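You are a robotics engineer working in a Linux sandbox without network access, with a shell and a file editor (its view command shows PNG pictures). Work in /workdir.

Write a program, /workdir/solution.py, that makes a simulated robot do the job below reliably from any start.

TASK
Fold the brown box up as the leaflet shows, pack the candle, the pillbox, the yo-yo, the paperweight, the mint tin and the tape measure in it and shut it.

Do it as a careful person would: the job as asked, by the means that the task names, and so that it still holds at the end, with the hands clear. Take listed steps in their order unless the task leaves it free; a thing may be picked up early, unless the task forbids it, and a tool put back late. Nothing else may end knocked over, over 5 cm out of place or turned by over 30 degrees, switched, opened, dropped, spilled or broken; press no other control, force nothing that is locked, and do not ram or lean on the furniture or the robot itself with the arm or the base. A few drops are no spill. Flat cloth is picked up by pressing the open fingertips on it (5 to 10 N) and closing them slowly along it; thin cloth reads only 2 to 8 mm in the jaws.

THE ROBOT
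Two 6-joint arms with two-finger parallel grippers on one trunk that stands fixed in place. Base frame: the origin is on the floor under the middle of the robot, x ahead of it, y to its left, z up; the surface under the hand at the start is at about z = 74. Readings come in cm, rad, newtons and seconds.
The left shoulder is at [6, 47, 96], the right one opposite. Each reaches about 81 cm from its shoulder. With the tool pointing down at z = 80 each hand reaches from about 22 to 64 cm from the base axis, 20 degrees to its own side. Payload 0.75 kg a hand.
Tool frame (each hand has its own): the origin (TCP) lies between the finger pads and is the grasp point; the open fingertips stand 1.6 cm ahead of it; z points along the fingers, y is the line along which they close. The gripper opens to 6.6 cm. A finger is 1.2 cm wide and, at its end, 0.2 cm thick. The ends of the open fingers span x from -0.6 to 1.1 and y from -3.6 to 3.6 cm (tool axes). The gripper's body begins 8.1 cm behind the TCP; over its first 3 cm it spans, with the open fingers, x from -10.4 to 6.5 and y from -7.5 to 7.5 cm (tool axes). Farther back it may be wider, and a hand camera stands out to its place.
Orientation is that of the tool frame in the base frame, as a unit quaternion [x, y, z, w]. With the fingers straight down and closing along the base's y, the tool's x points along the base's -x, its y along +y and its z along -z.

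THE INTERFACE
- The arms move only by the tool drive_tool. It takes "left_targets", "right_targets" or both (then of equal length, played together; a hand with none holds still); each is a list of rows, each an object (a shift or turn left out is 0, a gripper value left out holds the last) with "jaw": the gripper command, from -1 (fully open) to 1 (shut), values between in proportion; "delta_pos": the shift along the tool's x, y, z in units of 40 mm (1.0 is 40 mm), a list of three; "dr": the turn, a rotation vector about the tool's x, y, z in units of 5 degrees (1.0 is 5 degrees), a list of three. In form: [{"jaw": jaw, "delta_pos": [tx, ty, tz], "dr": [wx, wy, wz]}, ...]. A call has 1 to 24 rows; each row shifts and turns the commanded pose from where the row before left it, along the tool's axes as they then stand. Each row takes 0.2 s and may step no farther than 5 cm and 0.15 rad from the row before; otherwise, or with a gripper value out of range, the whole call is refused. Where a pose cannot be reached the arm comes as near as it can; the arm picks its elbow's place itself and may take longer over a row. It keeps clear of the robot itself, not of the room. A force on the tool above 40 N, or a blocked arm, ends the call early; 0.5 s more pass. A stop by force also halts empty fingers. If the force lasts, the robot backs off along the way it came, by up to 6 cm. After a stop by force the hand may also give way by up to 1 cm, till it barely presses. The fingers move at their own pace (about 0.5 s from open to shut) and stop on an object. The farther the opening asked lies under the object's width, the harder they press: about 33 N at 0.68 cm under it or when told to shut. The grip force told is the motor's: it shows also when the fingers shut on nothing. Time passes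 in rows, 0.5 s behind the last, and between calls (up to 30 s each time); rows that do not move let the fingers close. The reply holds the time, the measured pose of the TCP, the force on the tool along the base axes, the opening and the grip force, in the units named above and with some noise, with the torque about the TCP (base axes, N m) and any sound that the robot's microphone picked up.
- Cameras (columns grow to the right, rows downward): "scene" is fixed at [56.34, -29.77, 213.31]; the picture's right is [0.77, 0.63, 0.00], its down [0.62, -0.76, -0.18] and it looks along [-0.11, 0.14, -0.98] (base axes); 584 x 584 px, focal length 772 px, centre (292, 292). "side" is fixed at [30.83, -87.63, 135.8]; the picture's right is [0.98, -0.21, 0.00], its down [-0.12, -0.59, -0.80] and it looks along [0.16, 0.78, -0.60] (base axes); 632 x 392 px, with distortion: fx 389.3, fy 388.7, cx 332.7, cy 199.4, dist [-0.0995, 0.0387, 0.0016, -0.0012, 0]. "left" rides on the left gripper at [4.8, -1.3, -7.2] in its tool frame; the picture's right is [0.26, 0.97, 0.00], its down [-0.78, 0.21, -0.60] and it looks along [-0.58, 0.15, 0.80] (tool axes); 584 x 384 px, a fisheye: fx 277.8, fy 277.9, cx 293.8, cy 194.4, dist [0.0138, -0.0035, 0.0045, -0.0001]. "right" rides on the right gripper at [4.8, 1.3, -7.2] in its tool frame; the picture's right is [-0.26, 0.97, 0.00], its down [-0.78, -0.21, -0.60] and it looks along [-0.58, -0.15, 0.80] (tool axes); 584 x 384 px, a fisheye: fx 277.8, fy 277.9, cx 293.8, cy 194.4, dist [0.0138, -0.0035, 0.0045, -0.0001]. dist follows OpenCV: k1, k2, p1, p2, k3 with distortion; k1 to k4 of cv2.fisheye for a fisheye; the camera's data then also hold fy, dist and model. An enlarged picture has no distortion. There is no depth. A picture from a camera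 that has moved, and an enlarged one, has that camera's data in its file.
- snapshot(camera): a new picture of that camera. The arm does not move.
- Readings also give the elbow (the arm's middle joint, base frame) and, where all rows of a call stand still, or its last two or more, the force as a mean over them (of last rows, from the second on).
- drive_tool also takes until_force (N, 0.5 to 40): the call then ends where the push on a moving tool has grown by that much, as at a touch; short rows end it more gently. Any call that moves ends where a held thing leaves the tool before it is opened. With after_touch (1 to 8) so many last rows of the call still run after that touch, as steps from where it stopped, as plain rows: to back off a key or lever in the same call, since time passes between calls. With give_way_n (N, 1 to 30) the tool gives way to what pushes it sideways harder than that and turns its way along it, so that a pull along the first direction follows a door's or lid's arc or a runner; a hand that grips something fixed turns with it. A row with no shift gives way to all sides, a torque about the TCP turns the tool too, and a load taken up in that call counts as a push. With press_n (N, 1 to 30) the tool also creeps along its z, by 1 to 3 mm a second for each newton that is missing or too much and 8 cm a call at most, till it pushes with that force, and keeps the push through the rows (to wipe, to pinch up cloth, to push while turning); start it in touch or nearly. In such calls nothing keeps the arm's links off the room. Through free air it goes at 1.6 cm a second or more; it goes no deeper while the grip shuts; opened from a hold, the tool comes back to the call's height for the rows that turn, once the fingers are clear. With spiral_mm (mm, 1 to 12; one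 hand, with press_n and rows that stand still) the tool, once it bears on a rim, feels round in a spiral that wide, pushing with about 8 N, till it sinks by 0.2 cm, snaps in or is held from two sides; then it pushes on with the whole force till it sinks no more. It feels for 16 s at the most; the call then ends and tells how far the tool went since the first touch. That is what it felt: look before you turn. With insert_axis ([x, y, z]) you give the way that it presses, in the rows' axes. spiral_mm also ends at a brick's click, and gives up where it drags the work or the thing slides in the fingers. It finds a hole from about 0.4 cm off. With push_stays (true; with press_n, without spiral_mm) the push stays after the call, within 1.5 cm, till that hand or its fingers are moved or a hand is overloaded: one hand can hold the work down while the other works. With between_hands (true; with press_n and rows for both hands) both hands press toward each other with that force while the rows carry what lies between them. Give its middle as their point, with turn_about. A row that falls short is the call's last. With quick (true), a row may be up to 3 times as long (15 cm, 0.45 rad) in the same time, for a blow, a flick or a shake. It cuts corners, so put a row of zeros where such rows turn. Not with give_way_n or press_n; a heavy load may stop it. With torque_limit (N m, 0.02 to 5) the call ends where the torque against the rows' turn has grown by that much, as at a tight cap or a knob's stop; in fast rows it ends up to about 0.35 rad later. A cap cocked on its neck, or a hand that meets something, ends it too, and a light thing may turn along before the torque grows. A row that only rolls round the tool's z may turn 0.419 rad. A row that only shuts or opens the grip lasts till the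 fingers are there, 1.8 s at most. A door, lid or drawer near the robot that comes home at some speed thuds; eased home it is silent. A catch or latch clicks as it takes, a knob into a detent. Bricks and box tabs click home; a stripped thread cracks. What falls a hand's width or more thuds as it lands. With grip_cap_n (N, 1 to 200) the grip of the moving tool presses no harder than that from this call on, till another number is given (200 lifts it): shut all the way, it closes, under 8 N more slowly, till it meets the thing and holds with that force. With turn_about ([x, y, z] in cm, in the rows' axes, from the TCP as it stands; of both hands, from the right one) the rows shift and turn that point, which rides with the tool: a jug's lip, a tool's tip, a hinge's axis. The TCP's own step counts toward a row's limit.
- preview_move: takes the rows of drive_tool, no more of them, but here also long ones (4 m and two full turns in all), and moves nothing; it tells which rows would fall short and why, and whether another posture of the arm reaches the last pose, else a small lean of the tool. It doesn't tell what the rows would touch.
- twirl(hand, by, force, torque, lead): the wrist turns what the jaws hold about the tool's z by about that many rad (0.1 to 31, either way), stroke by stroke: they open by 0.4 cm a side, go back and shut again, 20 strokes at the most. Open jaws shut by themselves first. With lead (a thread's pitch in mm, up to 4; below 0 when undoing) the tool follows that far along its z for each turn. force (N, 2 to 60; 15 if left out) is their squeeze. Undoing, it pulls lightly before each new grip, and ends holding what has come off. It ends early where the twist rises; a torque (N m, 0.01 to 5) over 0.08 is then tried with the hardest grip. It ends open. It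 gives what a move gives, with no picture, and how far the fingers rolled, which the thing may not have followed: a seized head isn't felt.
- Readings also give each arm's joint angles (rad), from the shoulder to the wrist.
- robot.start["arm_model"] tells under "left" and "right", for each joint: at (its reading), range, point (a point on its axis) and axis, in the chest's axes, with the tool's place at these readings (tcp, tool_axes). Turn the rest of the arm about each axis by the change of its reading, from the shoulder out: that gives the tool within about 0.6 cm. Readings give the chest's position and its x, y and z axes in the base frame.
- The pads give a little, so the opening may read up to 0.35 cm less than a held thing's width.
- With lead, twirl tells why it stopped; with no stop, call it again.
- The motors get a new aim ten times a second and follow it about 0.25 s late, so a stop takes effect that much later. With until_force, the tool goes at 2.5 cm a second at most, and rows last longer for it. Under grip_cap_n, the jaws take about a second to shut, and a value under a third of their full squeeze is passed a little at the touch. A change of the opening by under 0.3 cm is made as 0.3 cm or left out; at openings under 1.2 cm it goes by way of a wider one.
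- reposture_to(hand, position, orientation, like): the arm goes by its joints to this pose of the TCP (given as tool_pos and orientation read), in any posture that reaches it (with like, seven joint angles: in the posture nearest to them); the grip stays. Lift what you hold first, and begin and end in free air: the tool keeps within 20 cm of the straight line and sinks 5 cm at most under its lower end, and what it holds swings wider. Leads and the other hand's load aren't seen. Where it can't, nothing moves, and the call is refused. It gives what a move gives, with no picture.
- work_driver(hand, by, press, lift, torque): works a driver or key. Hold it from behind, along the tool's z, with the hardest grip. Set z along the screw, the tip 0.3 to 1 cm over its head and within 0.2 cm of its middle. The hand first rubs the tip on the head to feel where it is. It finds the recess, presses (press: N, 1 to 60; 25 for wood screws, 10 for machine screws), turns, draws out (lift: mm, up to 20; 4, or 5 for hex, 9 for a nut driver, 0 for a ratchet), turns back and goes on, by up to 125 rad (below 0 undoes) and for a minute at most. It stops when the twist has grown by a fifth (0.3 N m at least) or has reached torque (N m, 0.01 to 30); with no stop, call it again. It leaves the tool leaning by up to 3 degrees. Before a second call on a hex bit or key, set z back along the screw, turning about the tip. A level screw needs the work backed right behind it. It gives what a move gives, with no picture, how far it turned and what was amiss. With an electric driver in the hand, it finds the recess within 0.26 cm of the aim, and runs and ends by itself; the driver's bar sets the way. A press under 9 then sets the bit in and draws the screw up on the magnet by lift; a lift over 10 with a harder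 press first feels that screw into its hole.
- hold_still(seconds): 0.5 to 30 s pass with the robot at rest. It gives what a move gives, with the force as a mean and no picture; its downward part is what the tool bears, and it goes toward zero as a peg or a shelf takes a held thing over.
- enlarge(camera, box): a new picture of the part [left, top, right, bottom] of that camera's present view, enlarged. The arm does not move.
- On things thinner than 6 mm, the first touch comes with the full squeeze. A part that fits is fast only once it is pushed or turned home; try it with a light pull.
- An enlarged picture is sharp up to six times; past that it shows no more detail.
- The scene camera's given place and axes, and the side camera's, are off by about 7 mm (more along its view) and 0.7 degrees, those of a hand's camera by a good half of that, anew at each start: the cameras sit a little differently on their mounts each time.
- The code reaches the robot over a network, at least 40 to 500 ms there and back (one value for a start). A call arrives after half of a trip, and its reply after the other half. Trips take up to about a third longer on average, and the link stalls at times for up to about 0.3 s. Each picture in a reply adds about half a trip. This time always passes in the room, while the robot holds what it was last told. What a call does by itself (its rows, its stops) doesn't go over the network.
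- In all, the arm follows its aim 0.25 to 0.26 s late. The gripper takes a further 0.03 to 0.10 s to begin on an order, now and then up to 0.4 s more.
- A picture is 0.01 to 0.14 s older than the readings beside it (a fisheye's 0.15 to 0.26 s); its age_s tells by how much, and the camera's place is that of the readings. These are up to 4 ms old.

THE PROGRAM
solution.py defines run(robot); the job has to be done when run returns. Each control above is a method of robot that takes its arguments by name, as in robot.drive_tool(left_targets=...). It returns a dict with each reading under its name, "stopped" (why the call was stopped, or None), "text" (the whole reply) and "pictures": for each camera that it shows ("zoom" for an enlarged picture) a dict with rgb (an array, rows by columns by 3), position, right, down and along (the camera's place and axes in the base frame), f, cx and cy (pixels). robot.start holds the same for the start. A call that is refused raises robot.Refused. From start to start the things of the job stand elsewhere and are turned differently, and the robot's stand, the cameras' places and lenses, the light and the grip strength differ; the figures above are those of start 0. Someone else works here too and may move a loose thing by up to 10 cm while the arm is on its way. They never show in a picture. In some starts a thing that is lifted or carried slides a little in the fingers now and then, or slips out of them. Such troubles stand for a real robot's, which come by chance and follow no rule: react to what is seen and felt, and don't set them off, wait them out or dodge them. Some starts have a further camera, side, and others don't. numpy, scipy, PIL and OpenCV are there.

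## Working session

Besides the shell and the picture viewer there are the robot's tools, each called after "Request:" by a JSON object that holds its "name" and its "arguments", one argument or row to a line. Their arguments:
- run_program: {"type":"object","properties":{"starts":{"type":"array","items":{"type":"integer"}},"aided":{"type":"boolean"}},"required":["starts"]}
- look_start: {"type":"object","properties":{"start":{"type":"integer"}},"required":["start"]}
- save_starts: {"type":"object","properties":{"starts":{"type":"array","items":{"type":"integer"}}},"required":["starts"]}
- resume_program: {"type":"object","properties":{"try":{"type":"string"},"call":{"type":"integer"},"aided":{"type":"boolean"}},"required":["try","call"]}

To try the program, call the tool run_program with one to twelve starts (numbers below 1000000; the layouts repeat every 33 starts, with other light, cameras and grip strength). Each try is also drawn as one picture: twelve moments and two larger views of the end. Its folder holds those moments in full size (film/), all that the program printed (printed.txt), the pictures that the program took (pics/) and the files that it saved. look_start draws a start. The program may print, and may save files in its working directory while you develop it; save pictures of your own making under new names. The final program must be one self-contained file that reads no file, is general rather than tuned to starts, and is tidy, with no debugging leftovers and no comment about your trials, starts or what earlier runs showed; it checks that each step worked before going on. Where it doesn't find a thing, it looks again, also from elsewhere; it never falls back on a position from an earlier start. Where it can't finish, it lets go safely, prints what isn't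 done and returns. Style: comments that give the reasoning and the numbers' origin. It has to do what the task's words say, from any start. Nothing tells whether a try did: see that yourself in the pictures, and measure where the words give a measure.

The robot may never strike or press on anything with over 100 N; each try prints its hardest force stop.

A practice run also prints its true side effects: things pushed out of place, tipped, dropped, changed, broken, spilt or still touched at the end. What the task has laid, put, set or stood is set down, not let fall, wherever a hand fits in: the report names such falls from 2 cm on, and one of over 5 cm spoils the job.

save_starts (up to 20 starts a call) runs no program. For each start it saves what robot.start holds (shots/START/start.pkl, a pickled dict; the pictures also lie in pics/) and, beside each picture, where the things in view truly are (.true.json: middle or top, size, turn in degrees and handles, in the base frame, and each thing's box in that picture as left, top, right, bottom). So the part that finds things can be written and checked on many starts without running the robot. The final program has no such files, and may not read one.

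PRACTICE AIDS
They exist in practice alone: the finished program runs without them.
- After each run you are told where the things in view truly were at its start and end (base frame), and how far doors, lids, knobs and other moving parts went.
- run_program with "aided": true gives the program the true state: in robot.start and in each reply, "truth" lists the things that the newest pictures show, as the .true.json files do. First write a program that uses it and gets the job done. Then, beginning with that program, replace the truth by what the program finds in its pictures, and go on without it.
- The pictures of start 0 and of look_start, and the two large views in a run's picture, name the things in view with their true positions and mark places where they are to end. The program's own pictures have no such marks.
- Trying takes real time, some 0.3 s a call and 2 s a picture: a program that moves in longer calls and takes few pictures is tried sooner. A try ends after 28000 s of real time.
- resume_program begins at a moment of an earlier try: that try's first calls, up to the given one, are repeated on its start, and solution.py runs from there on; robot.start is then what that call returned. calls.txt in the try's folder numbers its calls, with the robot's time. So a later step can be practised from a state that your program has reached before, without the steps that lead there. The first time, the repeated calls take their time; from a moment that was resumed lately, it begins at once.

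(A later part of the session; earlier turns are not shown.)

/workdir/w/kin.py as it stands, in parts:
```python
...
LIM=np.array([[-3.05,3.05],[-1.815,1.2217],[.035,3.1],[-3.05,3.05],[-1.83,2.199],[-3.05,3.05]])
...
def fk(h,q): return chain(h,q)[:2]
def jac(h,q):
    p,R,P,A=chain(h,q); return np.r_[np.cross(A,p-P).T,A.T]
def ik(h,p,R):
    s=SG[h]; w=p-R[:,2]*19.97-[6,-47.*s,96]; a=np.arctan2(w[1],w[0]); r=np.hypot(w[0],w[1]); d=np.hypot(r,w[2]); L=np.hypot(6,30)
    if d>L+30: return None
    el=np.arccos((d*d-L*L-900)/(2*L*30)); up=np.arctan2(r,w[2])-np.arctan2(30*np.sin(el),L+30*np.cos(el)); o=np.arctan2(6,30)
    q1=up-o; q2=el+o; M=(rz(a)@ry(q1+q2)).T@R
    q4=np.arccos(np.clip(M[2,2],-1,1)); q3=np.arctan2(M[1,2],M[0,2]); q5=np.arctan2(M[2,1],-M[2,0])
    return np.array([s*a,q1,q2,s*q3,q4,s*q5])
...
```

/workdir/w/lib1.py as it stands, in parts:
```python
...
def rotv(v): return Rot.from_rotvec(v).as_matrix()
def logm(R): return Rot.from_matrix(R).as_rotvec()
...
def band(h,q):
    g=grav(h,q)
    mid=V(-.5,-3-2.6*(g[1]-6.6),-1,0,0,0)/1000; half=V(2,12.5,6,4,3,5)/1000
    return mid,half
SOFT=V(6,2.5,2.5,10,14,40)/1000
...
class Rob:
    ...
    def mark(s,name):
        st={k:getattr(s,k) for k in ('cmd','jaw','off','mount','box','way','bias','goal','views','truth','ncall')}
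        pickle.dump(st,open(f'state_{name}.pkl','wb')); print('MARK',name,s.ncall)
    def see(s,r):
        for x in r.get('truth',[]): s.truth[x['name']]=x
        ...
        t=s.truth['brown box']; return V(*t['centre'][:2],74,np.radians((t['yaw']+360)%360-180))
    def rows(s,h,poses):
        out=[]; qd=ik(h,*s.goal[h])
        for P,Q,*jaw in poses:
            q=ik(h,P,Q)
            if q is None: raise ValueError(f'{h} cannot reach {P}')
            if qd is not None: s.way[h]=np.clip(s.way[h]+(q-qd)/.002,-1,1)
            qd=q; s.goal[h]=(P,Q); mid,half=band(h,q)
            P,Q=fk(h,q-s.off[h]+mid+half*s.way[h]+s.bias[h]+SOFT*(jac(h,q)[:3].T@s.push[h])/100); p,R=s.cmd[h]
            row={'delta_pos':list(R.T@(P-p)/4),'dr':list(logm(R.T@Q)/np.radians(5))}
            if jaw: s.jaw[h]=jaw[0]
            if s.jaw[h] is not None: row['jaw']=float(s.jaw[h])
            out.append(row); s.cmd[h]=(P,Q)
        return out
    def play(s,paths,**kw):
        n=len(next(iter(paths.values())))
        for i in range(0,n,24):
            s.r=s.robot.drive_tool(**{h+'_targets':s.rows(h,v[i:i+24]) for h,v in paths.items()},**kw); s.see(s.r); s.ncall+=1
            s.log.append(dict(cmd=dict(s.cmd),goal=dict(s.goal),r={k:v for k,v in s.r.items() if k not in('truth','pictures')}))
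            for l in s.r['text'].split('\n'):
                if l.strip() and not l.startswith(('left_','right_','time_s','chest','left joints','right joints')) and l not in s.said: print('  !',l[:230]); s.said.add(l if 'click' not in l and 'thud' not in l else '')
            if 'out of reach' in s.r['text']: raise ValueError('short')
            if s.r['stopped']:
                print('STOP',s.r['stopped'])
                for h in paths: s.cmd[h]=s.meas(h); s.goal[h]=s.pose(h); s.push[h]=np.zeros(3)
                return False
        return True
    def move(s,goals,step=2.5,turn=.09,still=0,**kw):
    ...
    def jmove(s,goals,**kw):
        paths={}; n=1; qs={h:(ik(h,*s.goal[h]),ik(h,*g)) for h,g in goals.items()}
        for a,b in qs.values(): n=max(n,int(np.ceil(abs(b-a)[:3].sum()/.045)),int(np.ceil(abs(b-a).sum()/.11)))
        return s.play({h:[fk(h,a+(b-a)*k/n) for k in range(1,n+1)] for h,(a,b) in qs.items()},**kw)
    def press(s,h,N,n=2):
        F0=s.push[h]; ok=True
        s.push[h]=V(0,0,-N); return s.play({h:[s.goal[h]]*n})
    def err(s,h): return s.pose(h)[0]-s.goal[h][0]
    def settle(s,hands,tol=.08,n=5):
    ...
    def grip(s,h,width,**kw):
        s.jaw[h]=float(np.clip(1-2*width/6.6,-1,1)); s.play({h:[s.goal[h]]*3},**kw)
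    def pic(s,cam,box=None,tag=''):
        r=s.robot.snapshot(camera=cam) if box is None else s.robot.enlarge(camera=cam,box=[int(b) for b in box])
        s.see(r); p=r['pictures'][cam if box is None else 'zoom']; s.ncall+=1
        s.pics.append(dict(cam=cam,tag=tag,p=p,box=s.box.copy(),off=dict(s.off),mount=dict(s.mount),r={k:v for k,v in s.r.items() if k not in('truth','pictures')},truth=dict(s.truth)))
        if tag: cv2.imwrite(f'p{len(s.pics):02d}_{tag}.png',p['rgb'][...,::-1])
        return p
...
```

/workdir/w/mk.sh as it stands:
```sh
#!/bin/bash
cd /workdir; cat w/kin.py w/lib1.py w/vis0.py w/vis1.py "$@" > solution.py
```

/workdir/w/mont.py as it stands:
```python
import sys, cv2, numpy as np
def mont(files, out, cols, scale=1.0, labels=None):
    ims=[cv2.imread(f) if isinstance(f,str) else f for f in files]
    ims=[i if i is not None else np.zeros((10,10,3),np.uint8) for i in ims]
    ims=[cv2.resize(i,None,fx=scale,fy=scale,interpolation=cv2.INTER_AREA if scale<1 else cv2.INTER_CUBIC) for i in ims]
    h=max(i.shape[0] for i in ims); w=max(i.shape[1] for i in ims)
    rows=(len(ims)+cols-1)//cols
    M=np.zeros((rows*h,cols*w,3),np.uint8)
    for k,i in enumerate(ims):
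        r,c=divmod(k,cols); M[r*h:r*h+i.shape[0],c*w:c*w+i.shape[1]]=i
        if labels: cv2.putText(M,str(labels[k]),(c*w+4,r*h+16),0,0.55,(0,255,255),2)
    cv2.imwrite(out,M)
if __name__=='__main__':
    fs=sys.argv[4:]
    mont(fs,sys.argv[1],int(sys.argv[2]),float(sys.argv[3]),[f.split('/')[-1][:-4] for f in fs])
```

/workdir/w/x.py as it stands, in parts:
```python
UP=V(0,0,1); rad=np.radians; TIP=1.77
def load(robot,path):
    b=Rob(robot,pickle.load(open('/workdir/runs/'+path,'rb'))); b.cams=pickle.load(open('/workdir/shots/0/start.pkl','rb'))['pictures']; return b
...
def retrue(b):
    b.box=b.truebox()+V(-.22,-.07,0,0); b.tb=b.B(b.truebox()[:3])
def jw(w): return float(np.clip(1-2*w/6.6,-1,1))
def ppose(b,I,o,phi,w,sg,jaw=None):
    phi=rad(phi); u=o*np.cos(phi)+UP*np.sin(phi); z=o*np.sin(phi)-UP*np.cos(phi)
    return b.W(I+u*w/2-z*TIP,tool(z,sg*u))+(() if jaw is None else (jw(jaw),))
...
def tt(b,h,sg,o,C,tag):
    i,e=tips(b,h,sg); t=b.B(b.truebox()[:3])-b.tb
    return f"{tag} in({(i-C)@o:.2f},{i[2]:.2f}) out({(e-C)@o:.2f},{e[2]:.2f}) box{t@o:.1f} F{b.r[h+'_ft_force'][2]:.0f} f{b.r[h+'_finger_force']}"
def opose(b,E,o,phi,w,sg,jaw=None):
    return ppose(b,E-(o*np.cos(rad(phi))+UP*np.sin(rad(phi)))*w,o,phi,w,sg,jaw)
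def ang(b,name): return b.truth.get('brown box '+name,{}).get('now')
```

View /workdir/start0/pics/000_scene.png

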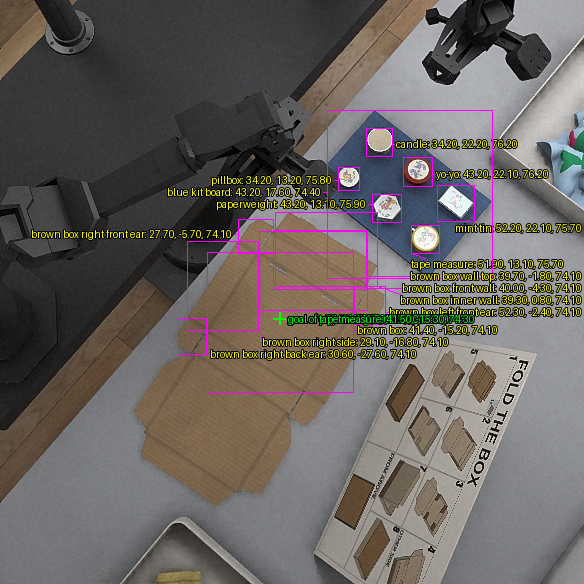

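View /workdir/start0/pics/000_side.png

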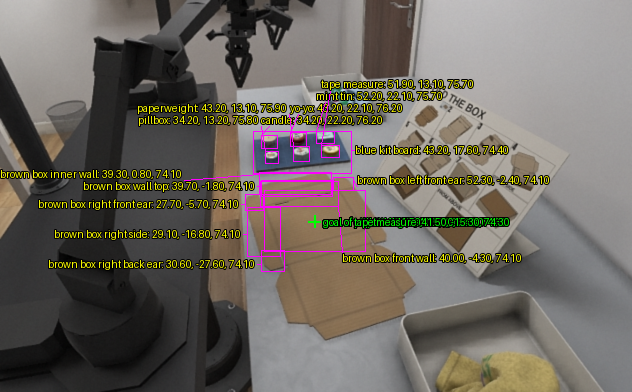

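```bash
cd /workdir && cat runs/020_start0/printed.txt | cut -c1-200; cat w/e2.py w/map.py; cat start0/pics/*.true.json 2>/dev/null | head -5; python3 -c "
import json
d=json.load(open('shots/0/pics/000_scene.true.json'))
for x in (d if isinstance(d,list) else d.values()): print(x)
" | cut -c1-420; ls shots/0 shots/0/pics
```

```text
reloc 122 0.06 [-0.21 -0.19  0.05] 7.6
left side touch in(-1.61,0.74) out(4.86,0.03) box0.0 F9 f0.1
 grip in(-0.96,0.30) out(4.37,0.02) box0.0 F9 f9.1
 -2.7: 0.2 in(-0.95,0.29) out(4.37,0.02) box0.0 F9 f9.4
 -2: 1.2 in(-0.96,0.29) out(4.37,0.10) box0.0 F8 f8.9
 -1: 2.2 in(-0.95,0.29) out(4.37,0.16) box0.0 F8 f8.4
 1: 4.8 in(-0.95,0.30) out(4.38,0.38) box0.0 F9 f8.2
 4: 8.5 in(-0.96,0.31) out(4.32,0.67) box-0.1 F9 f8.2
 8: 13.0 in(-0.96,0.30) out(4.24,1.00) box-0.1 F8 f9.9
 13: 0.0 in(-0.70,0.31) out(2.62,1.01) box0.0 F10 f1.1 rest 0.0
reloc 153 0.09 [-0.34 -0.02 -0.03] 7.5
right side touch in(-1.67,0.72) out(4.88,0.02) box0.0 F6 f0.1
 grip in(-1.16,0.31) out(4.57,0.02) box0.1 F18 f12.8
 -2.7: 0.2 in(-1.16,0.30) out(4.57,0.04) box0.1 F16 f12.3
 -2: 0.9 in(-1.15,0.30) out(4.58,0.09) box0.1 F17 f12.2
 -1: 2.1 in(-1.15,0.30) out(4.55,0.18) box0.1 F16 f15.4
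 1: 4.8 in(-1.14,0.29) out(4.56,0.38) box0.1 F17 f15.1
 4: 8.7 in(-1.11,0.32) out(4.54,0.70) box0.1 F18 f14.3
 8: 13.8 in(-1.11,0.32) out(4.45,1.10) box0.1 F20 f13.0
 13: 20.1 in(-0.89,0.34) out(4.33,1.57) box0.1 F21 f12.8
 19: 26.3 in(-0.64,0.38) out(4.15,2.05) box0.1 F20 f12.8
 26: 9.4 in(0.09,0.47) out(2.52,1.64) box0.1 F7 f0.0 rest 9.4
def aimcam(h,p,tgt,roll):
    pass
def run(robot):
    b=Rob(robot); b.box=b.truebox(); b.cams=robot.start['pictures']
    b.jaw={'left':-1,'right':-1}
    b.jmove({'left':(V(32,30.,98),DOWN)})
    for h,L in (('right',[((36,-15,92),0,(0,0)),((38,-20,86),-1.2,(0,0)),((44,-10,85),-.6,(.4,.2)),((42,-18,85),1.2,(.3,-.3)),((46,-8,86),2.2,(-.1,.4)),((36,-8,84),1.0,(-.3,.2)),((36,-25,84),.2,(.2,-.4)),((48,-20,84),2.4,(.4,0))]),
                ('left',[((38,8,92),0,(0,-.2)),((40,2,86),-1.0,(.2,-.3)),((42,-4,86),-.6,(.4,-.5)),((38,4,85),-2.2,(.3,-.1)),((40,-6,86),-1.6,(.1,-.6)),((34,0,85),.6,(-.1,-.4)),((44,4,85),1.2,(.4,-.3)),((46,2,85),-2.4,(.5,-.3))])):
        for p,roll,(tx,ty) in L:
            R=rotv(V(ty,-tx,0))@rz(roll)@DOWN
            if not reach_ok(h,V(*p),R): print('skip',p); continue
            b.jmove({h:(V(*p),R)}); e0=b.err(h); b.settle([h]); n,med=b.look_flat(h); e1=b.err(h); rms=b.calibrate()
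            print(h,e0,e1,'bias',b.bias[h]*1000,n,round(med,2),'rms %.2f'%rms,np.degrees(b.off[h]),b.mount[h][:3],b.box[:3],np.degrees(b.box[3]).round(2))
            b.goal[h]=b.pose(h); b.bias[h]*=.5
        if h=='right': b.jmove({h:(V(34,-36,92),DOWN)})
    b.jmove({'left':(V(34,20,92),DOWN)})
    b.mark('cal')
    h='right'
    b.jmove({h:(V(36,-30,86),DOWN)}); b.zoom('side',b.pose(h)[0]+[0,0,3],13,'f')
    b.jmove({h:(V(36,-30,86),rz(1.4)@DOWN)}); b.zoom('side',b.pose(h)[0]+[0,0,3],13,'f')
    b.grip(h,0); b.zoom('side',b.pose(h)[0]+[0,0,3],13,'f'); b.zoom('side',b.pose(h)[0]+[0,0,8],30,'f'); b.pic(h,tag='f'); b.pic(h,[230,90,370,230],tag='f')
    b.save()
import pickle,json,glob,sys
exec(open('w/kin.py').read()); exec(open('w/lib1.py').read()); exec(open('w/vis0.py').read())
sys.path.insert(0,'w'); from mont import mont
ims=[]
for s in range(20):
    st=pickle.load(open(f'shots/{s}/start.pkl','rb')); c=Cam(st['pictures']['scene'])
    k=3; X,Y=np.meshgrid(np.arange(95,-5,-1/k),np.arange(60,-80,-1/k),indexing='ij')
    uv=c.project(np.stack([X,Y,np.full_like(X,74)],-1)).astype(np.float32)
    im=cv2.remap(c.img[...,::-1].copy(),uv[...,0],uv[...,1],cv2.INTER_LINEAR)
    px=lambda x,y:(int((60-y)*k),int((95-x)*k))
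    for y,col in((47,(0,255,0)),(-47,(0,0,255))):
        cv2.circle(im,px(6,y),int(60.6*k),col,1); cv2.circle(im,px(6,y),int(74*k),col,1)
    ims.append(im)
    T={t['name']:t for t in json.load(open(glob.glob(f'shots/{s}/pics/*scene.true.json')[0]))['things']}
    b=T.get('brown box'); o=T.get('blue kit board')
    print(s,b and (b['centre'][:2],round((b['yaw']+360)%360-180)),o and (o['centre'][:2],o['yaw']), b and round(np.hypot(b['centre'][0]-6,b['centre'][1]-47)))
mont(ims,'w/m.png',5,.9,list(range(20)))
0.0
[{'name': 'brown box', 'centre': [41.4, -15.2, 74.1], 'size': [20.3, 17.3, 0.3], 'yaw': -172.0, 'tilt': 0, 'foot_top_z': [74.0, 74.3], 'box': [207, 252, 353, 392]}, {'name': 'candle', 'centre': [34.2, 22.2, 76.2], 'size': [4.6, 4.6, 2.6], 'yaw': -90.0, 'tilt': 0, 'foot_top_z': [74.9, 77.5], 'box': [366, 128, 392, 156]}, {'name': 'brown box inside', 'top': [41.5, -15.3, 74.3], 'size': [17.6, 13.6], 'yaw': -172.0}, {'n
shots/0:
pics
start.pkl

shots/0/pics:
000_left.json
000_left.png
000_left.true.json
000_right.json
000_right.png
000_right.true.json
000_scene.json
000_scene.png
000_scene.true.json
000_side.json
000_side.png
000_side.true.json
```

```bash
cd /workdir
cat > w/p1.py <<'E'
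import builtins
_log=open('out.txt','w')
def print(*a): builtins.print(*a,file=_log,flush=True)
deg=np.degrees
FL={'side+':('left side',V(10.15,0,.15),V(1,0,0),4.55),'side-':('right side',V(-10.15,0,.15),V(-1,0,0),4.55),
    'wing+':('left lid wing',V(9.66,-22.5,.15),V(1,0,0),3.79),'wing-':('right lid wing',V(-9.66,-22.5,.15),V(-1,0,0),3.79),
    'tuck':('lid flap',V(0,-29.5,.15),V(0,-1,0),3.74),'inner':('inner wall',V(0,13.5,.15),V(0,1,0),4.62),'front':('front wall',V(0,8.65,.15),V(0,1,0),4.6)}
LEAN=rad(6)
def follow(L,i,h,th):
    t=rad(th); x=L*np.cos(t)+.15*np.sin(t)+i; z=L*np.sin(t)-.15*np.cos(t)-.15
    d=np.sqrt(max(x*x+z*z-(h*np.cos(LEAN))**2,.01)); return deg(np.arctan2(z,x)-np.arctan2(h*np.cos(LEAN),d)),d-h*np.sin(LEAN)
def path_ok(h,poses,q4=.25):
    for P,R,*_ in poses:
        q=ik(h,P,R)
        if q is None or q[4]<q4 or (q<LIM[:,0]+.05).any() or (q>LIM[:,1]-.05).any() or q[2]<.35: return False
    return True
def fresh(b): b.pic('scene'); retrue(b)
def total(b,k):
    if k=='inner': return ang(b,'inner wall')+ang(b,'wall top')
    return ang(b,FL[k][0])
def up(b,h,z=9):
    p,R=b.goal[h]; b.move({h:(V(p[0],p[1],max(p[2],74+z)),R)})
def first(b,h,k,sg,inset=1.,cap=14,N=22,top=30,turn=8,quick=False):
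    name,C,o,L=FL[k]; w=min(L+inset+1.1,6.6); b.jaw[h]=jw(w); E=C+o*(L+.45)-UP*.15
    b.jmove({h:opose(b,E+UP*6,o,-6,w,sg)},grip_cap_n=200); fresh(b)
    b.move({h:opose(b,E+UP*.6,o,-6,w,sg)}); b.settle([h])
    b.move({h:opose(b,E-UP*.1,o,-6,w,sg)},step=.4)
    a0=-deg(.3/w)-.5; b.push[h]=-UP*N; b.move({h:opose(b,E,o,a0,w,sg)},still=1)
    b.grip(h,0,grip_cap_n=cap); t0=tt(b,h,sg,o,C,'grip'); w1=b.r[h+'_width']
    I=E-o*(w1+w)/2+UP*.3; i=(C-I)@o
    while not path_ok(h,[ppose(b,I,o,top,w1,sg)]): top-=3
    n=int(np.ceil((top-a0)/turn)); A=np.linspace(a0,top,n+1)[1:]
    ok=b.play({h:[ppose(b,I+UP*.2*np.sin(rad(max(a,0))),o,a,w1,sg,0) for a in A]},**({'quick':True} if quick else {}))
    t1=tt(b,h,sg,o,C,f'roll{top}'); m=total(b,k)
    b.push[h]=UP*0; b.play({h:[ppose(b,I+UP*.3,o,top+(10-top)*j/4,w1+(6.6-w1)*j/4,sg,w1+(6.6-w1)*j/4) for j in range(1,5)]}); up(b,h); fresh(b)
    print(k,'first',t0,'|',t1,'ok',ok,'max',m,'rest',total(b,k))
def pinch(b,h,k,sg,cap=14,N=22,top=45,imax=3.8,th0=None,wend=.6):
    name,C,o,L=FL[k]; fresh(b); th0=total(b,k) if th0 is None else th0; reach=L*np.cos(rad(th0))+.15*np.sin(rad(th0))
    i=min(imax,6.6-.5-reach); I=C-o*i+UP*.15; a0=0 if th0<45 else 8; b.jaw[h]=-1
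    while not path_ok(h,[ppose(b,I,o,top,w,sg) for w in (1,5)]): top-=3
    b.jmove({h:ppose(b,I+UP*6,o,a0,6.6,sg)},grip_cap_n=200)
    b.move({h:ppose(b,I+UP*.5,o,a0,6.6,sg)}); b.settle([h],.12,2)
    b.push[h]=-UP*N; b.move({h:ppose(b,I,o,a0,6.6,sg)},still=1)
    t=rad(th0); E=V(L*np.cos(t)+.15*np.sin(t)+i,L*np.sin(t)-.15*np.cos(t)-.15); a=rad(a0)
    hh=E@V(-np.sin(a),np.cos(a))/np.cos(LEAN); w0=follow(L,i,hh,th0)[1]
    b.play({h:[ppose(b,I,o,a0,w,sg,w-.4*j/3) for j,w in enumerate(np.linspace(6.6,w0,4)) if j]},grip_cap_n=cap); out=[tt(b,h,sg,o,C,f'grip{total(b,k):.0f}')]
    P=[]; w=w0; al=a0
    for th in np.arange(th0+6,170,6):
        a,w_=follow(L,i,hh,th)
        if a>top: break
        w=w_; al=a; P.append(ppose(b,I+UP*.15*np.sin(rad(a)),o,a,w,sg,w-.5))
    ok=b.play({h:P}) if P else True; out.append(tt(b,h,sg,o,C,f'roll{al:.0f}:{total(b,k):.0f} w{w:.1f}/{b.r[h+"_width"]}'))
    while ok and w>wend:
        w1=max(w-1.2,wend); ok=b.play({h:[ppose(b,I+UP*.15*np.sin(rad(al)),o,al,x,sg,max(x-.4,0)) for x in np.linspace(w,w1,4)[1:]]}); w=w1
        out.append(f'{w:.1f}/{b.r[h+"_width"]}:{total(b,k):.0f} f{b.r[h+"_finger_force"]}')
        if b.r[h+'_width']>w+.3: break
    out.append(tt(b,h,sg,o,C,'end')); m=total(b,k); w=b.r[h+'_width']
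    b.push[h]=UP*0; b.play({h:[ppose(b,I+UP*.3,o,al+(10-al)*j/8,w+(6.6-w)*j/8,sg,w+(6.6-w)*j/8) for j in range(1,9)]}); up(b,h); fresh(b)
    print(k,f'i{i:.1f}',' | '.join(out),'ok',ok,'max',m,'rest',total(b,k))
def marked(b,name): b.mark(name)
E
cat > w/e8.py <<'E'
def run(robot):
    b=load(robot,'019_start0/state_drag.pkl'); h='right'; fresh(b); up(b,h)
    for k,sg,kw in (('side+',-1,{}),('side-',1,dict(cap=10)),('wing-',1,dict(quick=True,turn=17)),('wing+',-1,dict(cap=20,N=28)),('tuck',-1,dict(cap=10,quick=True,turn=17)),('inner',1,{})):
        first(b,h,k,sg,**kw)
    for k,sg in (('side+',-1),('side-',1),('wing-',1),('wing+',-1)):
        for n in range(3):
            if total(b,k)<5: first(b,h,k,sg)
            elif total(b,k)<85: pinch(b,h,k,sg)
    b.mark('a')
E
cat > w/last.sh <<'E'
#!/bin/bash
cd /workdir; d=$(ls -d runs/* | tail -1); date; echo $d; tail -1 $d/calls.txt | cut -c1-80; ls $d/p*_*.png >/dev/null 2>&1 && python3 w/mont.py w/m.png ${1:-3} ${2:-.8} $d/p*_*.png; cat $d/out.txt | cut -c1-${3:-420}
E
w/mk.sh w/x.py w/p1.py w/e8.py
```

```text
(no output)
```

Request:
{"name": "resume_program", "arguments": {
  "try": "019_start0",
  "call": 102,
  "aided": true
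}}

```text
start 0: the program crashed; ended at 396 s after 134 calls; force stops 0; side effects: none; picture: runs/021_start0/film.png
truly, at the start (base frame, cm): brown box middle [41.4, -15.2, 74.1], turned -172.0 degrees; candle middle [34.2, 22.2, 76.2], turned -90.0 degrees; brown box inside top [41.5, -15.3, 74.3], turned -172.0 degrees; pillbox middle [34.2, 13.2, 75.8], turned -90.0 degrees; yo-yo middle [43.2, 22.1, 76.2], turned -90.0 degrees; paperweight middle [43.2, 13.1, 75.9], turned -90.0 degrees; mint tin middle [52.2, 22.1, 75.7], turned -90.0 degrees; tape measure middle [51.9, 13.1, 75.7], turned -90.0 degrees; blue kit board middle [43.2, 17.6, 74.4], turned -90.0 degrees; brown box right front ear middle [27.7, -5.7, 74.1], turned to -0.0 degrees (shut 90.0, open 0.0); brown box wall top middle [39.7, -1.8, 74.1], turned to -0.0 degrees (shut 90.0, open 0.0); brown box front wall middle [40.0, -4.3, 74.1], turned to -0.0 degrees (shut 90.0, open 0.0); brown box inner wall middle [39.3, 0.8, 74.1], turned to 0.0 degrees (shut 90.0, open 0.0); brown box right side middle [29.1, -16.8, 74.1], turned to 0.0 degrees (shut 90.0, open 0.0); brown box left front ear middle [52.3, -2.4, 74.1], turned to -0.0 degrees (shut 90.0, open 0.0); brown box right back ear middle [30.6, -27.6, 74.1], turned to 0.0 degrees (shut 90.0, open 0.0)
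truly, at the end (base frame, cm): brown box middle [36.4, -17.6, 74.2], turned -174.0 degrees; candle middle [34.2, 22.2, 76.2], turned -90.0 degrees; brown box inside top [36.4, -17.8, 74.3], turned -174.0 degrees; pillbox middle [34.2, 13.2, 75.8], turned -90.0 degrees; yo-yo middle [43.2, 22.1, 76.2], turned -90.0 degrees; paperweight middle [43.2, 13.1, 75.9], turned -90.0 degrees; mint tin middle [52.2, 22.1, 75.7], turned -90.0 degrees; tape measure middle [51.9, 13.1, 75.7], turned -90.0 degrees; brown box right side middle [24.1, -18.8, 74.8], turned to 15.5 degrees (shut 90.0, open 0.0); brown box right back ear middle [25.2, -29.6, 74.8], turned to 0.0 degrees (shut 90.0, open 0.0); brown box right front ear middle [23.1, -7.7, 74.8], turned to -0.0 degrees (shut 90.0, open 0.0); brown box front wall middle [35.3, -6.7, 74.2], turned to 0.0 degrees (shut 90.0, open 0.0); brown box back wall middle [37.5, -28.5, 74.1], turned to -0.0 degrees (shut 90.0, open 0.0); brown box wall top middle [35.1, -4.2, 74.2], turned to 0.2 degrees (shut 90.0, open 0.0); brown box inner wall middle [34.8, -1.6, 74.2], turned to -0.0 degrees (shut 90.0, open 0.0); blue kit board middle [43.2, 17.6, 74.4], turned -90.0 degrees
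truly, parts that move: brown box right front ear turns from 90 (shut) to 0 (open) degrees: -0 at the start, -0 to -0 on the way, -0 at the end; brown box wall top turns from 90 (shut) to 0 (open) degrees: -0 at the start, -0 to 0.2 on the way, 0.2 at the end; brown box front wall turns from 90 (shut) to 0 (open) degrees: -0 at the start, -0 to 0.1 on the way, 0 at the end; brown box inner wall turns from 90 (shut) to 0 (open) degrees: 0 at the start, -0.1 to 0 on the way, -0 at the end; brown box right side turns from 90 (shut) to 0 (open) degrees: 0 at the start, 0 to 42.1 on the way, 15.5 at the end; brown box left front ear turns from 90 (shut) to 0 (open) degrees: -0 at the start, -0 to 0.4 on the way, 0.4 at the end; brown box right back ear turns from 90 (shut) to 0 (open) degrees: 0 at the start, 0 to 0 on the way, 0 at the end; brown box back wall turns from 90 (shut) to 0 (open) degrees: -0 at the start, -0 to -0 on the way, -0 at the end
Traceback (most recent call last):
  File "solution.py", line 365, in run
    elif total(b,k)<85: pinch(b,h,k,sg)
                        ~~~~~^^^^^^^^^^
  File "solution.py", line 339, in pinch
    b.move({h:ppose(b,I+UP*.5,o,a0,6.6,sg)}); b.settle([h],.12,2)
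    ~~~~~~^^^^^^^^^^^^^^^^^^^^^^^^^^^^^^^^^^
  File "solution.py", line 104, in move
    return s.play(paths,**kw)
           ~~~~~~^^^^^^^^^^^^
  File "solution.py", line 90, in play
    if 'out of reach' in s.r['text']: raise ValueError('short')
                                      ^^^^^^^^^^^^^^^^^^^^^^^^^
ValueError: short
```

```bash
cd /workdir && w/last.sh
```

```text
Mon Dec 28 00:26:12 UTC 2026
runs/021_start0
236 396.0 s drive_tool
side+ first grip in(-1.14,0.34) out(4.52,0.08) box0.1 F10 f12.3 | roll30 in(-0.84,0.45) out(1.72,1.85) box-0.0 F5 f0.1 ok True max 0.0 rest 0.0
side- first grip in(-1.23,0.27) out(4.61,-0.00) box0.1 F15 f9.0 | roll30 in(-1.19,0.37) out(3.58,3.07) box0.1 F20 f7.6 ok True max 42.1 rest 15.5
wing- first grip in(-1.23,0.22) out(3.90,-0.05) box0.0 F20 f12.1 | roll30 in(-0.82,0.39) out(2.69,2.38) box-0.1 F13 f0.1 ok True max 17.8 rest 17.8
wing+ first grip in(-0.45,0.35) out(2.91,0.17) box-0.3 F10 f18.1 | roll24 in(-0.71,0.49) out(2.25,1.75) box-0.6 F9 f17.8 ok True max 26.8 rest 7.6
tuck first grip in(-0.06,0.32) out(3.33,0.13) box-0.3 F2 f9.2 | roll30 in(-0.04,0.48) out(1.35,1.25) box-0.4 F7 f0.0 ok True max 0.0 rest 0.0
inner first grip in(-0.98,0.35) out(4.67,0.08) box0.1 F8 f11.6 | roll30 in(-0.38,0.49) out(1.11,1.30) box-0.3 F4 f0.1 ok True max 0.0 rest 0.2
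side+ first grip in(-0.20,0.34) out(3.31,0.14) box-1.1 F8 f12.6 | roll30 in(0.24,0.48) out(1.02,0.91) box-1.0 F2 f0.2 ok True max -0.0 rest 0.0
side+ first grip in(-0.40,0.33) out(3.82,0.12) box-0.6 F9 f12.9 | roll30 in(-0.53,0.49) out(3.05,2.52) box-0.8 F9 f12.7 ok True max 32.5 rest 10.8
side+ i1.6 grip12 in(-1.55,0.34) out(4.33,0.32) box0.0 F11 f10.0 | roll41:55 w5.3/4.74 in(-1.33,0.51) out(2.29,3.56) box-0.7 F7 f0.3 | 4.1/3.63:22 f0.1 | 2.9/2.55:21 f0.2 | 1.7/1.41:20 f0.1 | 0.6/0.0:20 f0.1 | end in(-1.02,0.43) out(-1.02,0.43) box-1.2 F16 f0.1 ok True max 20.2 rest 20.2
  ! right hand out of reach, approached as far as the arm can: row 3 (row 3: the arm would meet the robot's body; short by 0.5 cm and 0.0 rad)
```

```bash
cd /workdir && python3 - <<'E'
s=open('w/lib1.py').read()
s=s.replace("P,Q=fk(h,q-s.off[h]+mid+half*s.way[h]+s.bias[h]+SOFT*(jac(h,q)[:3].T@s.push[h])/100); p,R=s.cmd[h]",
"give=SOFT*(jac(h,q)[:3].T@s.push[h])/100; s.way[h][1]=np.clip(s.way[h][1]+4*give[1]/half[1],-1,1) if abs(give[1])<half[1]/2 else np.sign(give[1])\n            P,Q=fk(h,q-s.off[h]+mid+half*s.way[h]+s.bias[h]+give); p,R=s.cmd[h]")
s=s.replace("    def err(s,h)","""    def bear(s,h,F):
        s.push[h]=V(0,0,-max(F-18,4)); s.play({h:[s.goal[h]]*2}); o=[s.r[h+'_ft_force'][2]]
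        for _ in range(3):
            e=F-s.r[h+'_ft_force'][2]
            if e<2.5: break
            s.push[h]=s.push[h]-V(0,0,min(e,15)*.9); s.play({h:[s.goal[h]]*2}); o.append(s.r[h+'_ft_force'][2])
        return f'bear{np.round(o)}:{-s.push[h][2]:.0f}'
    def err(s,h)""")
open('w/lib1.py','w').write(s)
s=open('w/p1.py').read()
s=s.replace("b.push[h]=-UP*N; b.move({h:opose(b,E,o,a0,w,sg)},still=1)","b.push[h]=-UP*5; b.move({h:opose(b,E,o,a0,w,sg)}); bb=b.bear(h,N)")
s=s.replace("t0=tt(b,h,sg,o,C,'grip')","t0=tt(b,h,sg,o,C,bb)")
s=s.replace("b.push[h]=-UP*N; b.move({h:ppose(b,I,o,a0,6.6,sg)},still=1)","b.push[h]=-UP*5; b.move({h:ppose(b,I,o,a0,6.6,sg)}); bb=b.bear(h,N)")
s=s.replace("f'grip{total(b,k):.0f}'","f'{bb} grip{total(b,k):.0f}'").replace("cap=14,N=22","cap=10,N=28")
s=s.replace("sg,w-.5))","sg,0))").replace("ok=b.play({h:P}) if P else True;","ok=b.play({h:P}) if P else True; ")
s=s.replace("    while ok and w>wend:","    w=b.r[h+'_width']\n    while ok and w>wend:")
open('w/p1.py','w').write(s)
E
cat > w/e8.py <<'E'
def run(robot):
    b=load(robot,'019_start0/state_drag.pkl'); h='right'; fresh(b); up(b,h)
    for k,sg,kw in (('side+',-1,{}),('side-',1,{}),('wing-',1,{}),('wing+',-1,{}),('tuck',-1,{}),('inner',1,{})):
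        first(b,h,k,sg,**kw)
    b.mark('a')
    for k,sg in (('side+',-1),('side-',1),('wing-',1),('wing+',-1)):
        for n in range(3):
            if total(b,k)<5: first(b,h,k,sg)
            elif total(b,k)<85: pinch(b,h,k,sg)
    b.mark('b')
E
w/mk.sh w/x.py w/p1.py w/e8.py
```

```text
(no output)
```

Request:
{"name": "resume_program", "arguments": {
  "try": "019_start0",
  "call": 102,
  "aided": true
}}

```text
start 0: the program crashed; ended at 367 s after 126 calls; force stops 1, the hardest at 40 N; side effects: favour box is still touched; favour box left side is still touched; picture: runs/022_start0/film.png
truly, at the start (base frame, cm): brown box middle [41.4, -15.2, 74.1], turned -172.0 degrees; candle middle [34.2, 22.2, 76.2], turned -90.0 degrees; brown box inside top [41.5, -15.3, 74.3], turned -172.0 degrees; pillbox middle [34.2, 13.2, 75.8], turned -90.0 degrees; yo-yo middle [43.2, 22.1, 76.2], turned -90.0 degrees; paperweight middle [43.2, 13.1, 75.9], turned -90.0 degrees; mint tin middle [52.2, 22.1, 75.7], turned -90.0 degrees; tape measure middle [51.9, 13.1, 75.7], turned -90.0 degrees; blue kit board middle [43.2, 17.6, 74.4], turned -90.0 degrees; brown box right front ear middle [27.7, -5.7, 74.1], turned to -0.0 degrees (shut 90.0, open 0.0); brown box wall top middle [39.7, -1.8, 74.1], turned to -0.0 degrees (shut 90.0, open 0.0); brown box front wall middle [40.0, -4.3, 74.1], turned to -0.0 degrees (shut 90.0, open 0.0); brown box inner wall middle [39.3, 0.8, 74.1], turned to 0.0 degrees (shut 90.0, open 0.0); brown box right side middle [29.1, -16.8, 74.1], turned to 0.0 degrees (shut 90.0, open 0.0); brown box left front ear middle [52.3, -2.4, 74.1], turned to -0.0 degrees (shut 90.0, open 0.0); brown box right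 back ear middle [30.6, -27.6, 74.1], turned to 0.0 degrees (shut 90.0, open 0.0)
truly, at the end (base frame, cm): brown box middle [40.6, -17.4, 74.1], turned -173.0 degrees; candle middle [34.2, 22.2, 76.2], turned -90.0 degrees; brown box inside top [40.7, -17.6, 74.3], turned -173.0 degrees; pillbox middle [34.2, 13.2, 75.8], turned -90.0 degrees; yo-yo middle [43.2, 22.1, 76.2], turned -90.0 degrees; paperweight middle [43.2, 13.1, 75.9], turned -90.0 degrees; mint tin middle [52.2, 22.1, 75.7], turned -90.0 degrees; tape measure middle [51.9, 13.1, 75.7], turned -90.0 degrees; brown box left side middle [51.2, -16.1, 76.4], turned to 77.7 degrees (shut 90.0, open 0.0); brown box left back ear middle [52.5, -26.9, 76.3], turned to 0.0 degrees (shut 90.0, open 0.0); brown box left front ear middle [49.8, -5.0, 76.3], turned to 0.0 degrees (shut 90.0, open 0.0); brown box front wall middle [39.3, -6.6, 74.2], turned to -0.0 degrees (shut 90.0, open 0.0); brown box back wall middle [42.0, -28.3, 74.2], turned to 0.0 degrees (shut 90.0, open 0.0); brown box wall top middle [39.0, -4.0, 74.2], turned to 7.0 degrees (shut 90.0, open 0.0); brown box inner wall middle [38.7, -1.5, 74.5], turned to -1.3 degrees (shut 90.0, open 0.0); blue kit board middle [43.2, 17.6, 74.4], turned -90.0 degrees
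truly, parts that move: brown box right front ear turns from 90 (shut) to 0 (open) degrees: -0 at the start, -0 to -0 on the way, 0 at the end; brown box wall top turns from 90 (shut) to 0 (open) degrees: -0 at the start, -0 to 27.2 on the way, 7 at the end; brown box front wall turns from 90 (shut) to 0 (open) degrees: -0 at the start, -0.1 to -0 on the way, -0 at the end; brown box inner wall turns from 90 (shut) to 0 (open) degrees: 0 at the start, -1.3 to 14.7 on the way, -1.3 at the end; brown box right side turns from 90 (shut) to 0 (open) degrees: 0 at the start, 0 to 42.1 on the way, 15.8 at the end; brown box left front ear turns from 90 (shut) to 0 (open) degrees: -0 at the start, -0 to -0 on the way, 0 at the end; brown box right back ear turns from 90 (shut) to 0 (open) degrees: 0 at the start, 0 to 0 on the way, 0 at the end; brown box back wall turns from 90 (shut) to 0 (open) degrees: -0 at the start, -0.1 to -0 on the way, 0 at the end
Traceback (most recent call last):
  File "solution.py", line 375, in run
    elif total(b,k)<85: pinch(b,h,k,sg)
                        ~~~~~^^^^^^^^^^
  File "solution.py", line 364, in pinch
    b.push[h]=UP*0; b.play({h:[ppose(b,I+UP*.3,o,al+(10-al)*j/8,w+(6.6-w)*j/8,sg,w+(6.6-w)*j/8) for j in range(1,9)]}); up(b,h); fresh(b)
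                    ~~~~~~^^^^^^^^^^^^^^^^^^^^^^^^^^^^^^^^^^^^^^^^^^^^^^^^^^^^^^^^^^^^^^^^^^^^^^^^^^^^^^^^^^^^^^^^^^^^
  File "solution.py", line 87, in play
    s.r=s.robot.drive_tool(**{h+'_targets':s.rows(h,v[i:i+24]) for h,v in paths.items()},**kw); s.see(s.r); s.ncall+=1
        ~~~~~~~~~~~~~~~~~~^^^^^^^^^^^^^^^^^^^^^^^^^^^^^^^^^^^^^^^^^^^^^^^^^^^^^^^^^^^^^^^^^^^^
Refused: row 1 steps farther than a row can; nothing moved
```

```bash
cd /workdir && w/last.sh
```

```text
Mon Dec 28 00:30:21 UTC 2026
runs/022_start0
227 366.6 s drive_tool
side+ first bear[13. 22. 25. 25.]:32 in(-1.14,0.31) out(4.62,0.03) box0.2 F25 f8.9 | roll30 in(-1.09,0.37) out(3.64,3.05) box0.2 F26 f8.1 ok True max 42.0 rest 15.7
  ! stops so far: 1, the hardest at 40 N
  ! stopped in row 2 (right hand): the force on the tool passed its limit at 40 N (the readings are from after the stop); the commanded pose is now the measured one
STOP stopped in row 2 (right hand): the force on the tool passed its limit at 40 N (the readings are from after the stop); the commanded pose is now the measured one
side- first bear[14. 20. 26. 32.]:32 in(-1.10,0.24) out(4.77,-0.03) box0.3 F28 f8.2 | roll30 in(-1.06,0.38) out(3.72,3.06) box0.3 F32 f8.1 ok True max 42.1 rest 15.8
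wing- first bear[ 9. 19. 20. 26.]:39 in(-1.47,0.22) out(4.04,-0.05) box0.2 F26 f9.2 | roll30 in(-1.43,0.34) out(2.94,2.78) box0.2 F28 f9.8 ok True max 48.4 rest 19.8
wing+ first bear[ 9. 17. 24. 25.]:37 in(-1.35,0.29) out(4.16,0.02) box0.1 F26 f7.7 | roll24 in(-0.70,0.30) out(-0.70,0.30) box0.6 F27 f25.8 ok True max 0.1 rest 0.1
tuck first bear[10. 20. 23. 28.]:36 in(-0.68,0.27) out(4.20,0.02) box0.6 F24 f9.4 | roll30 in(-0.57,0.41) out(3.37,2.61) box0.6 F27 f7.6 ok True max 42.8 rest 16.1
inner first bear[12. 21. 26.]:30 in(-1.02,0.31) out(4.89,0.03) box0.3 F26 f9.3 | roll30 in(-0.94,0.38) out(3.91,3.23) box0.3 F27 f8.8 ok True max 41.9 rest 5.7
MARK a 214
```

```bash
cd /workdir
python3 - <<'E'
s=open('w/lib1.py').read()
a=s.index("    def rows(s,h,poses):"); z=s.index("            s.log.append")
s=s[:a]+'''    def aims(s,h,poses):
        out=[]; qd=ik(h,*s.goal[h])
        for P,Q,*jaw in poses:
            q=ik(h,P,Q)
            if q is None: raise ValueError(f'{h} cannot reach {P}')
            if qd is not None: s.way[h]=np.clip(s.way[h]+(q-qd)/.002,-1,1)
            qd=q; s.goal[h]=(P,Q); mid,half=band(h,q)
            give=SOFT*(jac(h,q)[:3].T@s.push[h])/100
            s.way[h][1]=np.clip(s.way[h][1]+4*give[1]/half[1],-1,1) if abs(give[1])<half[1]/2 else np.sign(give[1])
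            if jaw: s.jaw[h]=jaw[0]
            out.append((*fk(h,q-s.off[h]+mid+half*s.way[h]+s.bias[h]+give),s.jaw[h]))
        return out
    def play(s,paths,**kw):
        aims={h:s.aims(h,v) for h,v in paths.items()}; rows={h:[] for h in paths}; k=3 if kw.get('quick') else 1
        for j in range(len(next(iter(aims.values())))):
            n=max(int(max(np.linalg.norm(a[j][0]-s.cmd[h][0])/4.5,np.linalg.norm(logm(s.cmd[h][1].T@a[j][1]))/.148)/k)+1 for h,a in aims.items())
            for h,a in aims.items():
                P,Q,jaw=a[j]; p,R=s.cmd[h]; w=logm(R.T@Q)/n
                for m in range(n):
                    row={'delta_pos':list((R@rotv(w*m)).T@(P-p)/4/n),'dr':list(w/np.radians(5))}
                    if jaw is not None: row['jaw']=float(jaw)
                    rows[h].append(row)
                s.cmd[h]=(P,Q)
        for i in range(0,len(next(iter(rows.values()))),24):
            s.r=s.robot.drive_tool(**{h+'_targets':v[i:i+24] for h,v in rows.items()},**kw); s.see(s.r); s.ncall+=1
'''+s[z:]
open('w/lib1.py','w').write(s)
s=open('w/p1.py').read()
s=s.replace("b.push[h]=UP*0; b.play","b.press(h,0); b.play")
s+='''
def run(robot):
    try: main(robot)
    except Exception:
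        import traceback; print(traceback.format_exc()[-700:])
'''
open('w/p1.py','w').write(s)
E
cat > w/e8.py <<'E'
def main(robot):
    b=load(robot,'022_start0/state_a.pkl'); h='right'; fresh(b)
    for k,sg in (('side+',-1),('side-',1),('wing-',1),('wing+',-1),('tuck',-1)):
        for n in range(4):
            if total(b,k)<5: first(b,h,k,sg,N=26)
            elif total(b,k)<83: pinch(b,h,k,sg,N=26)
        if k=='side-': b.mark('sides')
    b.mark('b')
E
w/mk.sh w/x.py w/p1.py w/e8.py; sed -n '210,218p' runs/022_start0/calls.txt | cut -c1-150
```

```text
210 342.6 s drive_tool
211 344.4 s drive_tool
212 345.8 s drive_tool
213 346.9 s drive_tool
214 347.0 s snapshot
215 347.2 s snapshot
216 352.6 s drive_tool
217 353.6 s drive_tool
218 354.9 s drive_tool
```

Request:
{"name": "resume_program", "arguments": {
  "try": "022_start0",
  "call": 214,
  "aided": true
}}

```text
start 0: the program ran to its end; ended at 439 s after 68 calls; force stops 1, the hardest at 40 N; side effects: none; picture: runs/023_start0/film.png
truly, at the start (base frame, cm): brown box middle [41.4, -15.2, 74.1], turned -172.0 degrees; candle middle [34.2, 22.2, 76.2], turned -90.0 degrees; brown box inside top [41.5, -15.3, 74.3], turned -172.0 degrees; pillbox middle [34.2, 13.2, 75.8], turned -90.0 degrees; yo-yo middle [43.2, 22.1, 76.2], turned -90.0 degrees; paperweight middle [43.2, 13.1, 75.9], turned -90.0 degrees; mint tin middle [52.2, 22.1, 75.7], turned -90.0 degrees; tape measure middle [51.9, 13.1, 75.7], turned -90.0 degrees; blue kit board middle [43.2, 17.6, 74.4], turned -90.0 degrees; brown box right front ear middle [27.7, -5.7, 74.1], turned to -0.0 degrees (shut 90.0, open 0.0); brown box wall top middle [39.7, -1.8, 74.1], turned to -0.0 degrees (shut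 90.0, open 0.0); brown box front wall middle [40.0, -4.3, 74.1], turned to -0.0 degrees (shut 90.0, open 0.0); brown box inner wall middle [39.3, 0.8, 74.1], turned to 0.0 degrees (shut 90.0, open 0.0); brown box right side middle [29.1, -16.8, 74.1], turned to 0.0 degrees (shut 90.0, open 0.0); brown box left front ear middle [52.3, -2.4, 74.1], turned to -0.0 degrees (shut 90.0, open 0.0); brown box right back ear middle [30.6, -27.6, 74.1], turned to 0.0 degrees (shut 90.0, open 0.0)
truly, at the end (base frame, cm): brown box middle [30.7, -20.2, 74.2], turned -167.0 degrees; candle middle [34.2, 22.2, 76.2], turned -90.0 degrees; brown box inside top [30.8, -20.4, 74.3], turned -167.0 degrees; pillbox middle [34.2, 13.2, 75.8], turned -90.0 degrees; yo-yo middle [43.2, 22.1, 76.2], turned -90.0 degrees; paperweight middle [43.2, 13.1, 75.9], turned -90.0 degrees; mint tin middle [52.2, 22.1, 75.7], turned -90.0 degrees; tape measure middle [51.9, 13.1, 75.7], turned -90.0 degrees; brown box right side middle [18.7, -23.0, 74.8], turned to 15.7 degrees (shut 90.0, open 0.0); brown box right front ear middle [16.2, -12.1, 74.8], turned to -0.0 degrees (shut 90.0, open 0.0); brown box right back ear middle [21.2, -33.6, 74.8], turned to 0.0 degrees (shut 90.0, open 0.0); brown box front wall middle [28.2, -9.6, 74.2], turned to 0.0 degrees (shut 90.0, open 0.0); brown box back wall middle [33.2, -30.9, 74.2], turned to 0.0 degrees (shut 90.0, open 0.0); brown box wall top middle [27.7, -7.1, 74.2], turned to 7.0 degrees (shut 90.0, open 0.0); brown box inner wall middle [27.1, -4.6, 74.5], turned to -1.2 degrees (shut 90.0, open 0.0); brown box left side middle [41.1, -17.8, 76.4], turned to 77.7 degrees (shut 90.0, open 0.0)
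truly, parts that move: brown box right front ear turns from 90 (shut) to 0 (open) degrees: -0 at the start, -0 to -0 on the way, -0 at the end; brown box wall top turns from 90 (shut) to 0 (open) degrees: -0 at the start, -0 to 27.2 on the way, 7 at the end; brown box front wall turns from 90 (shut) to 0 (open) degrees: -0 at the start, -0.1 to 0.1 on the way, 0 at the end; brown box inner wall turns from 90 (shut) to 0 (open) degrees: 0 at the start, -1.3 to 14.7 on the way, -1.2 at the end; brown box right side turns from 90 (shut) to 0 (open) degrees: 0 at the start, 0 to 42.1 on the way, 15.7 at the end; brown box left front ear turns from 90 (shut) to 0 (open) degrees: -0 at the start, -3.9 to -0 on the way, -1.3 at the end; brown box right back ear turns from 90 (shut) to 0 (open) degrees: 0 at the start, 0 to 0 on the way, 0 at the end; brown box back wall turns from 90 (shut) to 0 (open) degrees: -0 at the start, -0.1 to -0 on the way, 0 at the end
```

```bash
cd /workdir && w/last.sh
```

```text
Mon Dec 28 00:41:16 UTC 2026
runs/023_start0
282 438.5 s drive_tool
  ! stops so far: 1, the hardest at 40 N
side+ i1.7 bear[13. 21. 25.]:24 grip16 in(-1.64,0.31) out(4.35,0.31) box0.0 F24 f7.7 | roll45:76 w5.0/4.66 in(-1.32,0.56) out(2.00,3.83) box0.0 F18 f5.5 | 3.5/4.29:67 f7.7 | end in(-1.15,0.57) out(1.85,3.63) box-0.8 F19 f7.7 ok True max 66.6 rest 35.6
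side+ i2.3 bear[11. 20. 24.]:26 grip36 in(-2.06,0.31) out(3.45,0.32) box0.0 F26 f1.3 | roll43:129 w3.4/1.59 in(-1.90,0.50) out(-0.72,1.57) box0.0 F21 f0.8 | 0.6/0.96:138 f11.7 | end in(-1.67,0.58) out(-0.97,1.25) box0.0 F20 f11.7 ok True max 138.4 rest 74.0
  ! stopped in row 2 (right hand): the held thing left the tool; the commanded pose is now the measured one
STOP stopped in row 2 (right hand): the held thing left the tool; the commanded pose is now the measured one
side+ i3.8 bear[14. 21. 23. 26.]:26 grip78 in(-3.77,0.31) out(1.22,0.97) box0.0 F28 f1.1 | roll25:131 w-0.3/1.7 in(-4.06,0.35) out(-2.53,1.10) box-1.9 F30 f4.8 | 0.6/1.15:135 f8.3 | end in(-3.53,0.41) out(-2.50,0.91) box-1.9 F24 f8.3 ok True max 135.1 rest 76.1
STOP stopped in row 2 (right hand): the held thing left the tool; the commanded pose is now the measured one
side+ i3.8 bear[12. 19. 24.]:27 grip79 in(-3.71,0.31) out(1.10,0.97) box0.0 F24 f0.0 | roll30:135 w-0.3/1.41 in(-4.23,0.39) out(-3.01,1.10) box-2.3 F30 f9.2 | 0.6/0.67:132 f12.5 | end in(-3.42,0.60) out(-2.84,0.93) box-2.3 F24 f12.5 ok True max 132.4 rest 77.7
  ! right hand out of reach, approached as far as the arm can: row 6 (row 6: the arm would meet the robot's body; short by 0.8 cm and 0.0 rad)
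olution.py", line 384, in main
    elif total(b,k)<83: pinch(b,h,k,sg,N=26)
                        ~~~~~^^^^^^^^^^^^^^^
  File "solution.py", line 353, in pinch
    b.jmove({h:ppose(b,I+UP*6,o,a0,6.6,sg)},grip_cap_n=200)
    ~~~~~~~^^^^^^^^^^^^^^^^^^^^^^^^^^^^^^^^^^^^^^^^^^^^^^^^
  File "solution.py", line 116, in jmove
    return s.play({h:[fk(h,a+(b-a)*k/n) for k in range(1,n+1)] for h,(a,b) in qs.items()},**kw)
           ~~~~~~^^^^^^^^^^^^^^^^^^^^^^^^^^^^^^^^^^^^^^^^^^^^^^^^^^^^^^^^^^^^^^^^^^^^^^^^^^^^^^
  File "solution.py", line 98, in play
    if 'out of reach' in s.r['text']: raise ValueError('short')
                                      ^^^^^^^^^^^^^^^^^^^^^^^^^
ValueError: short
```

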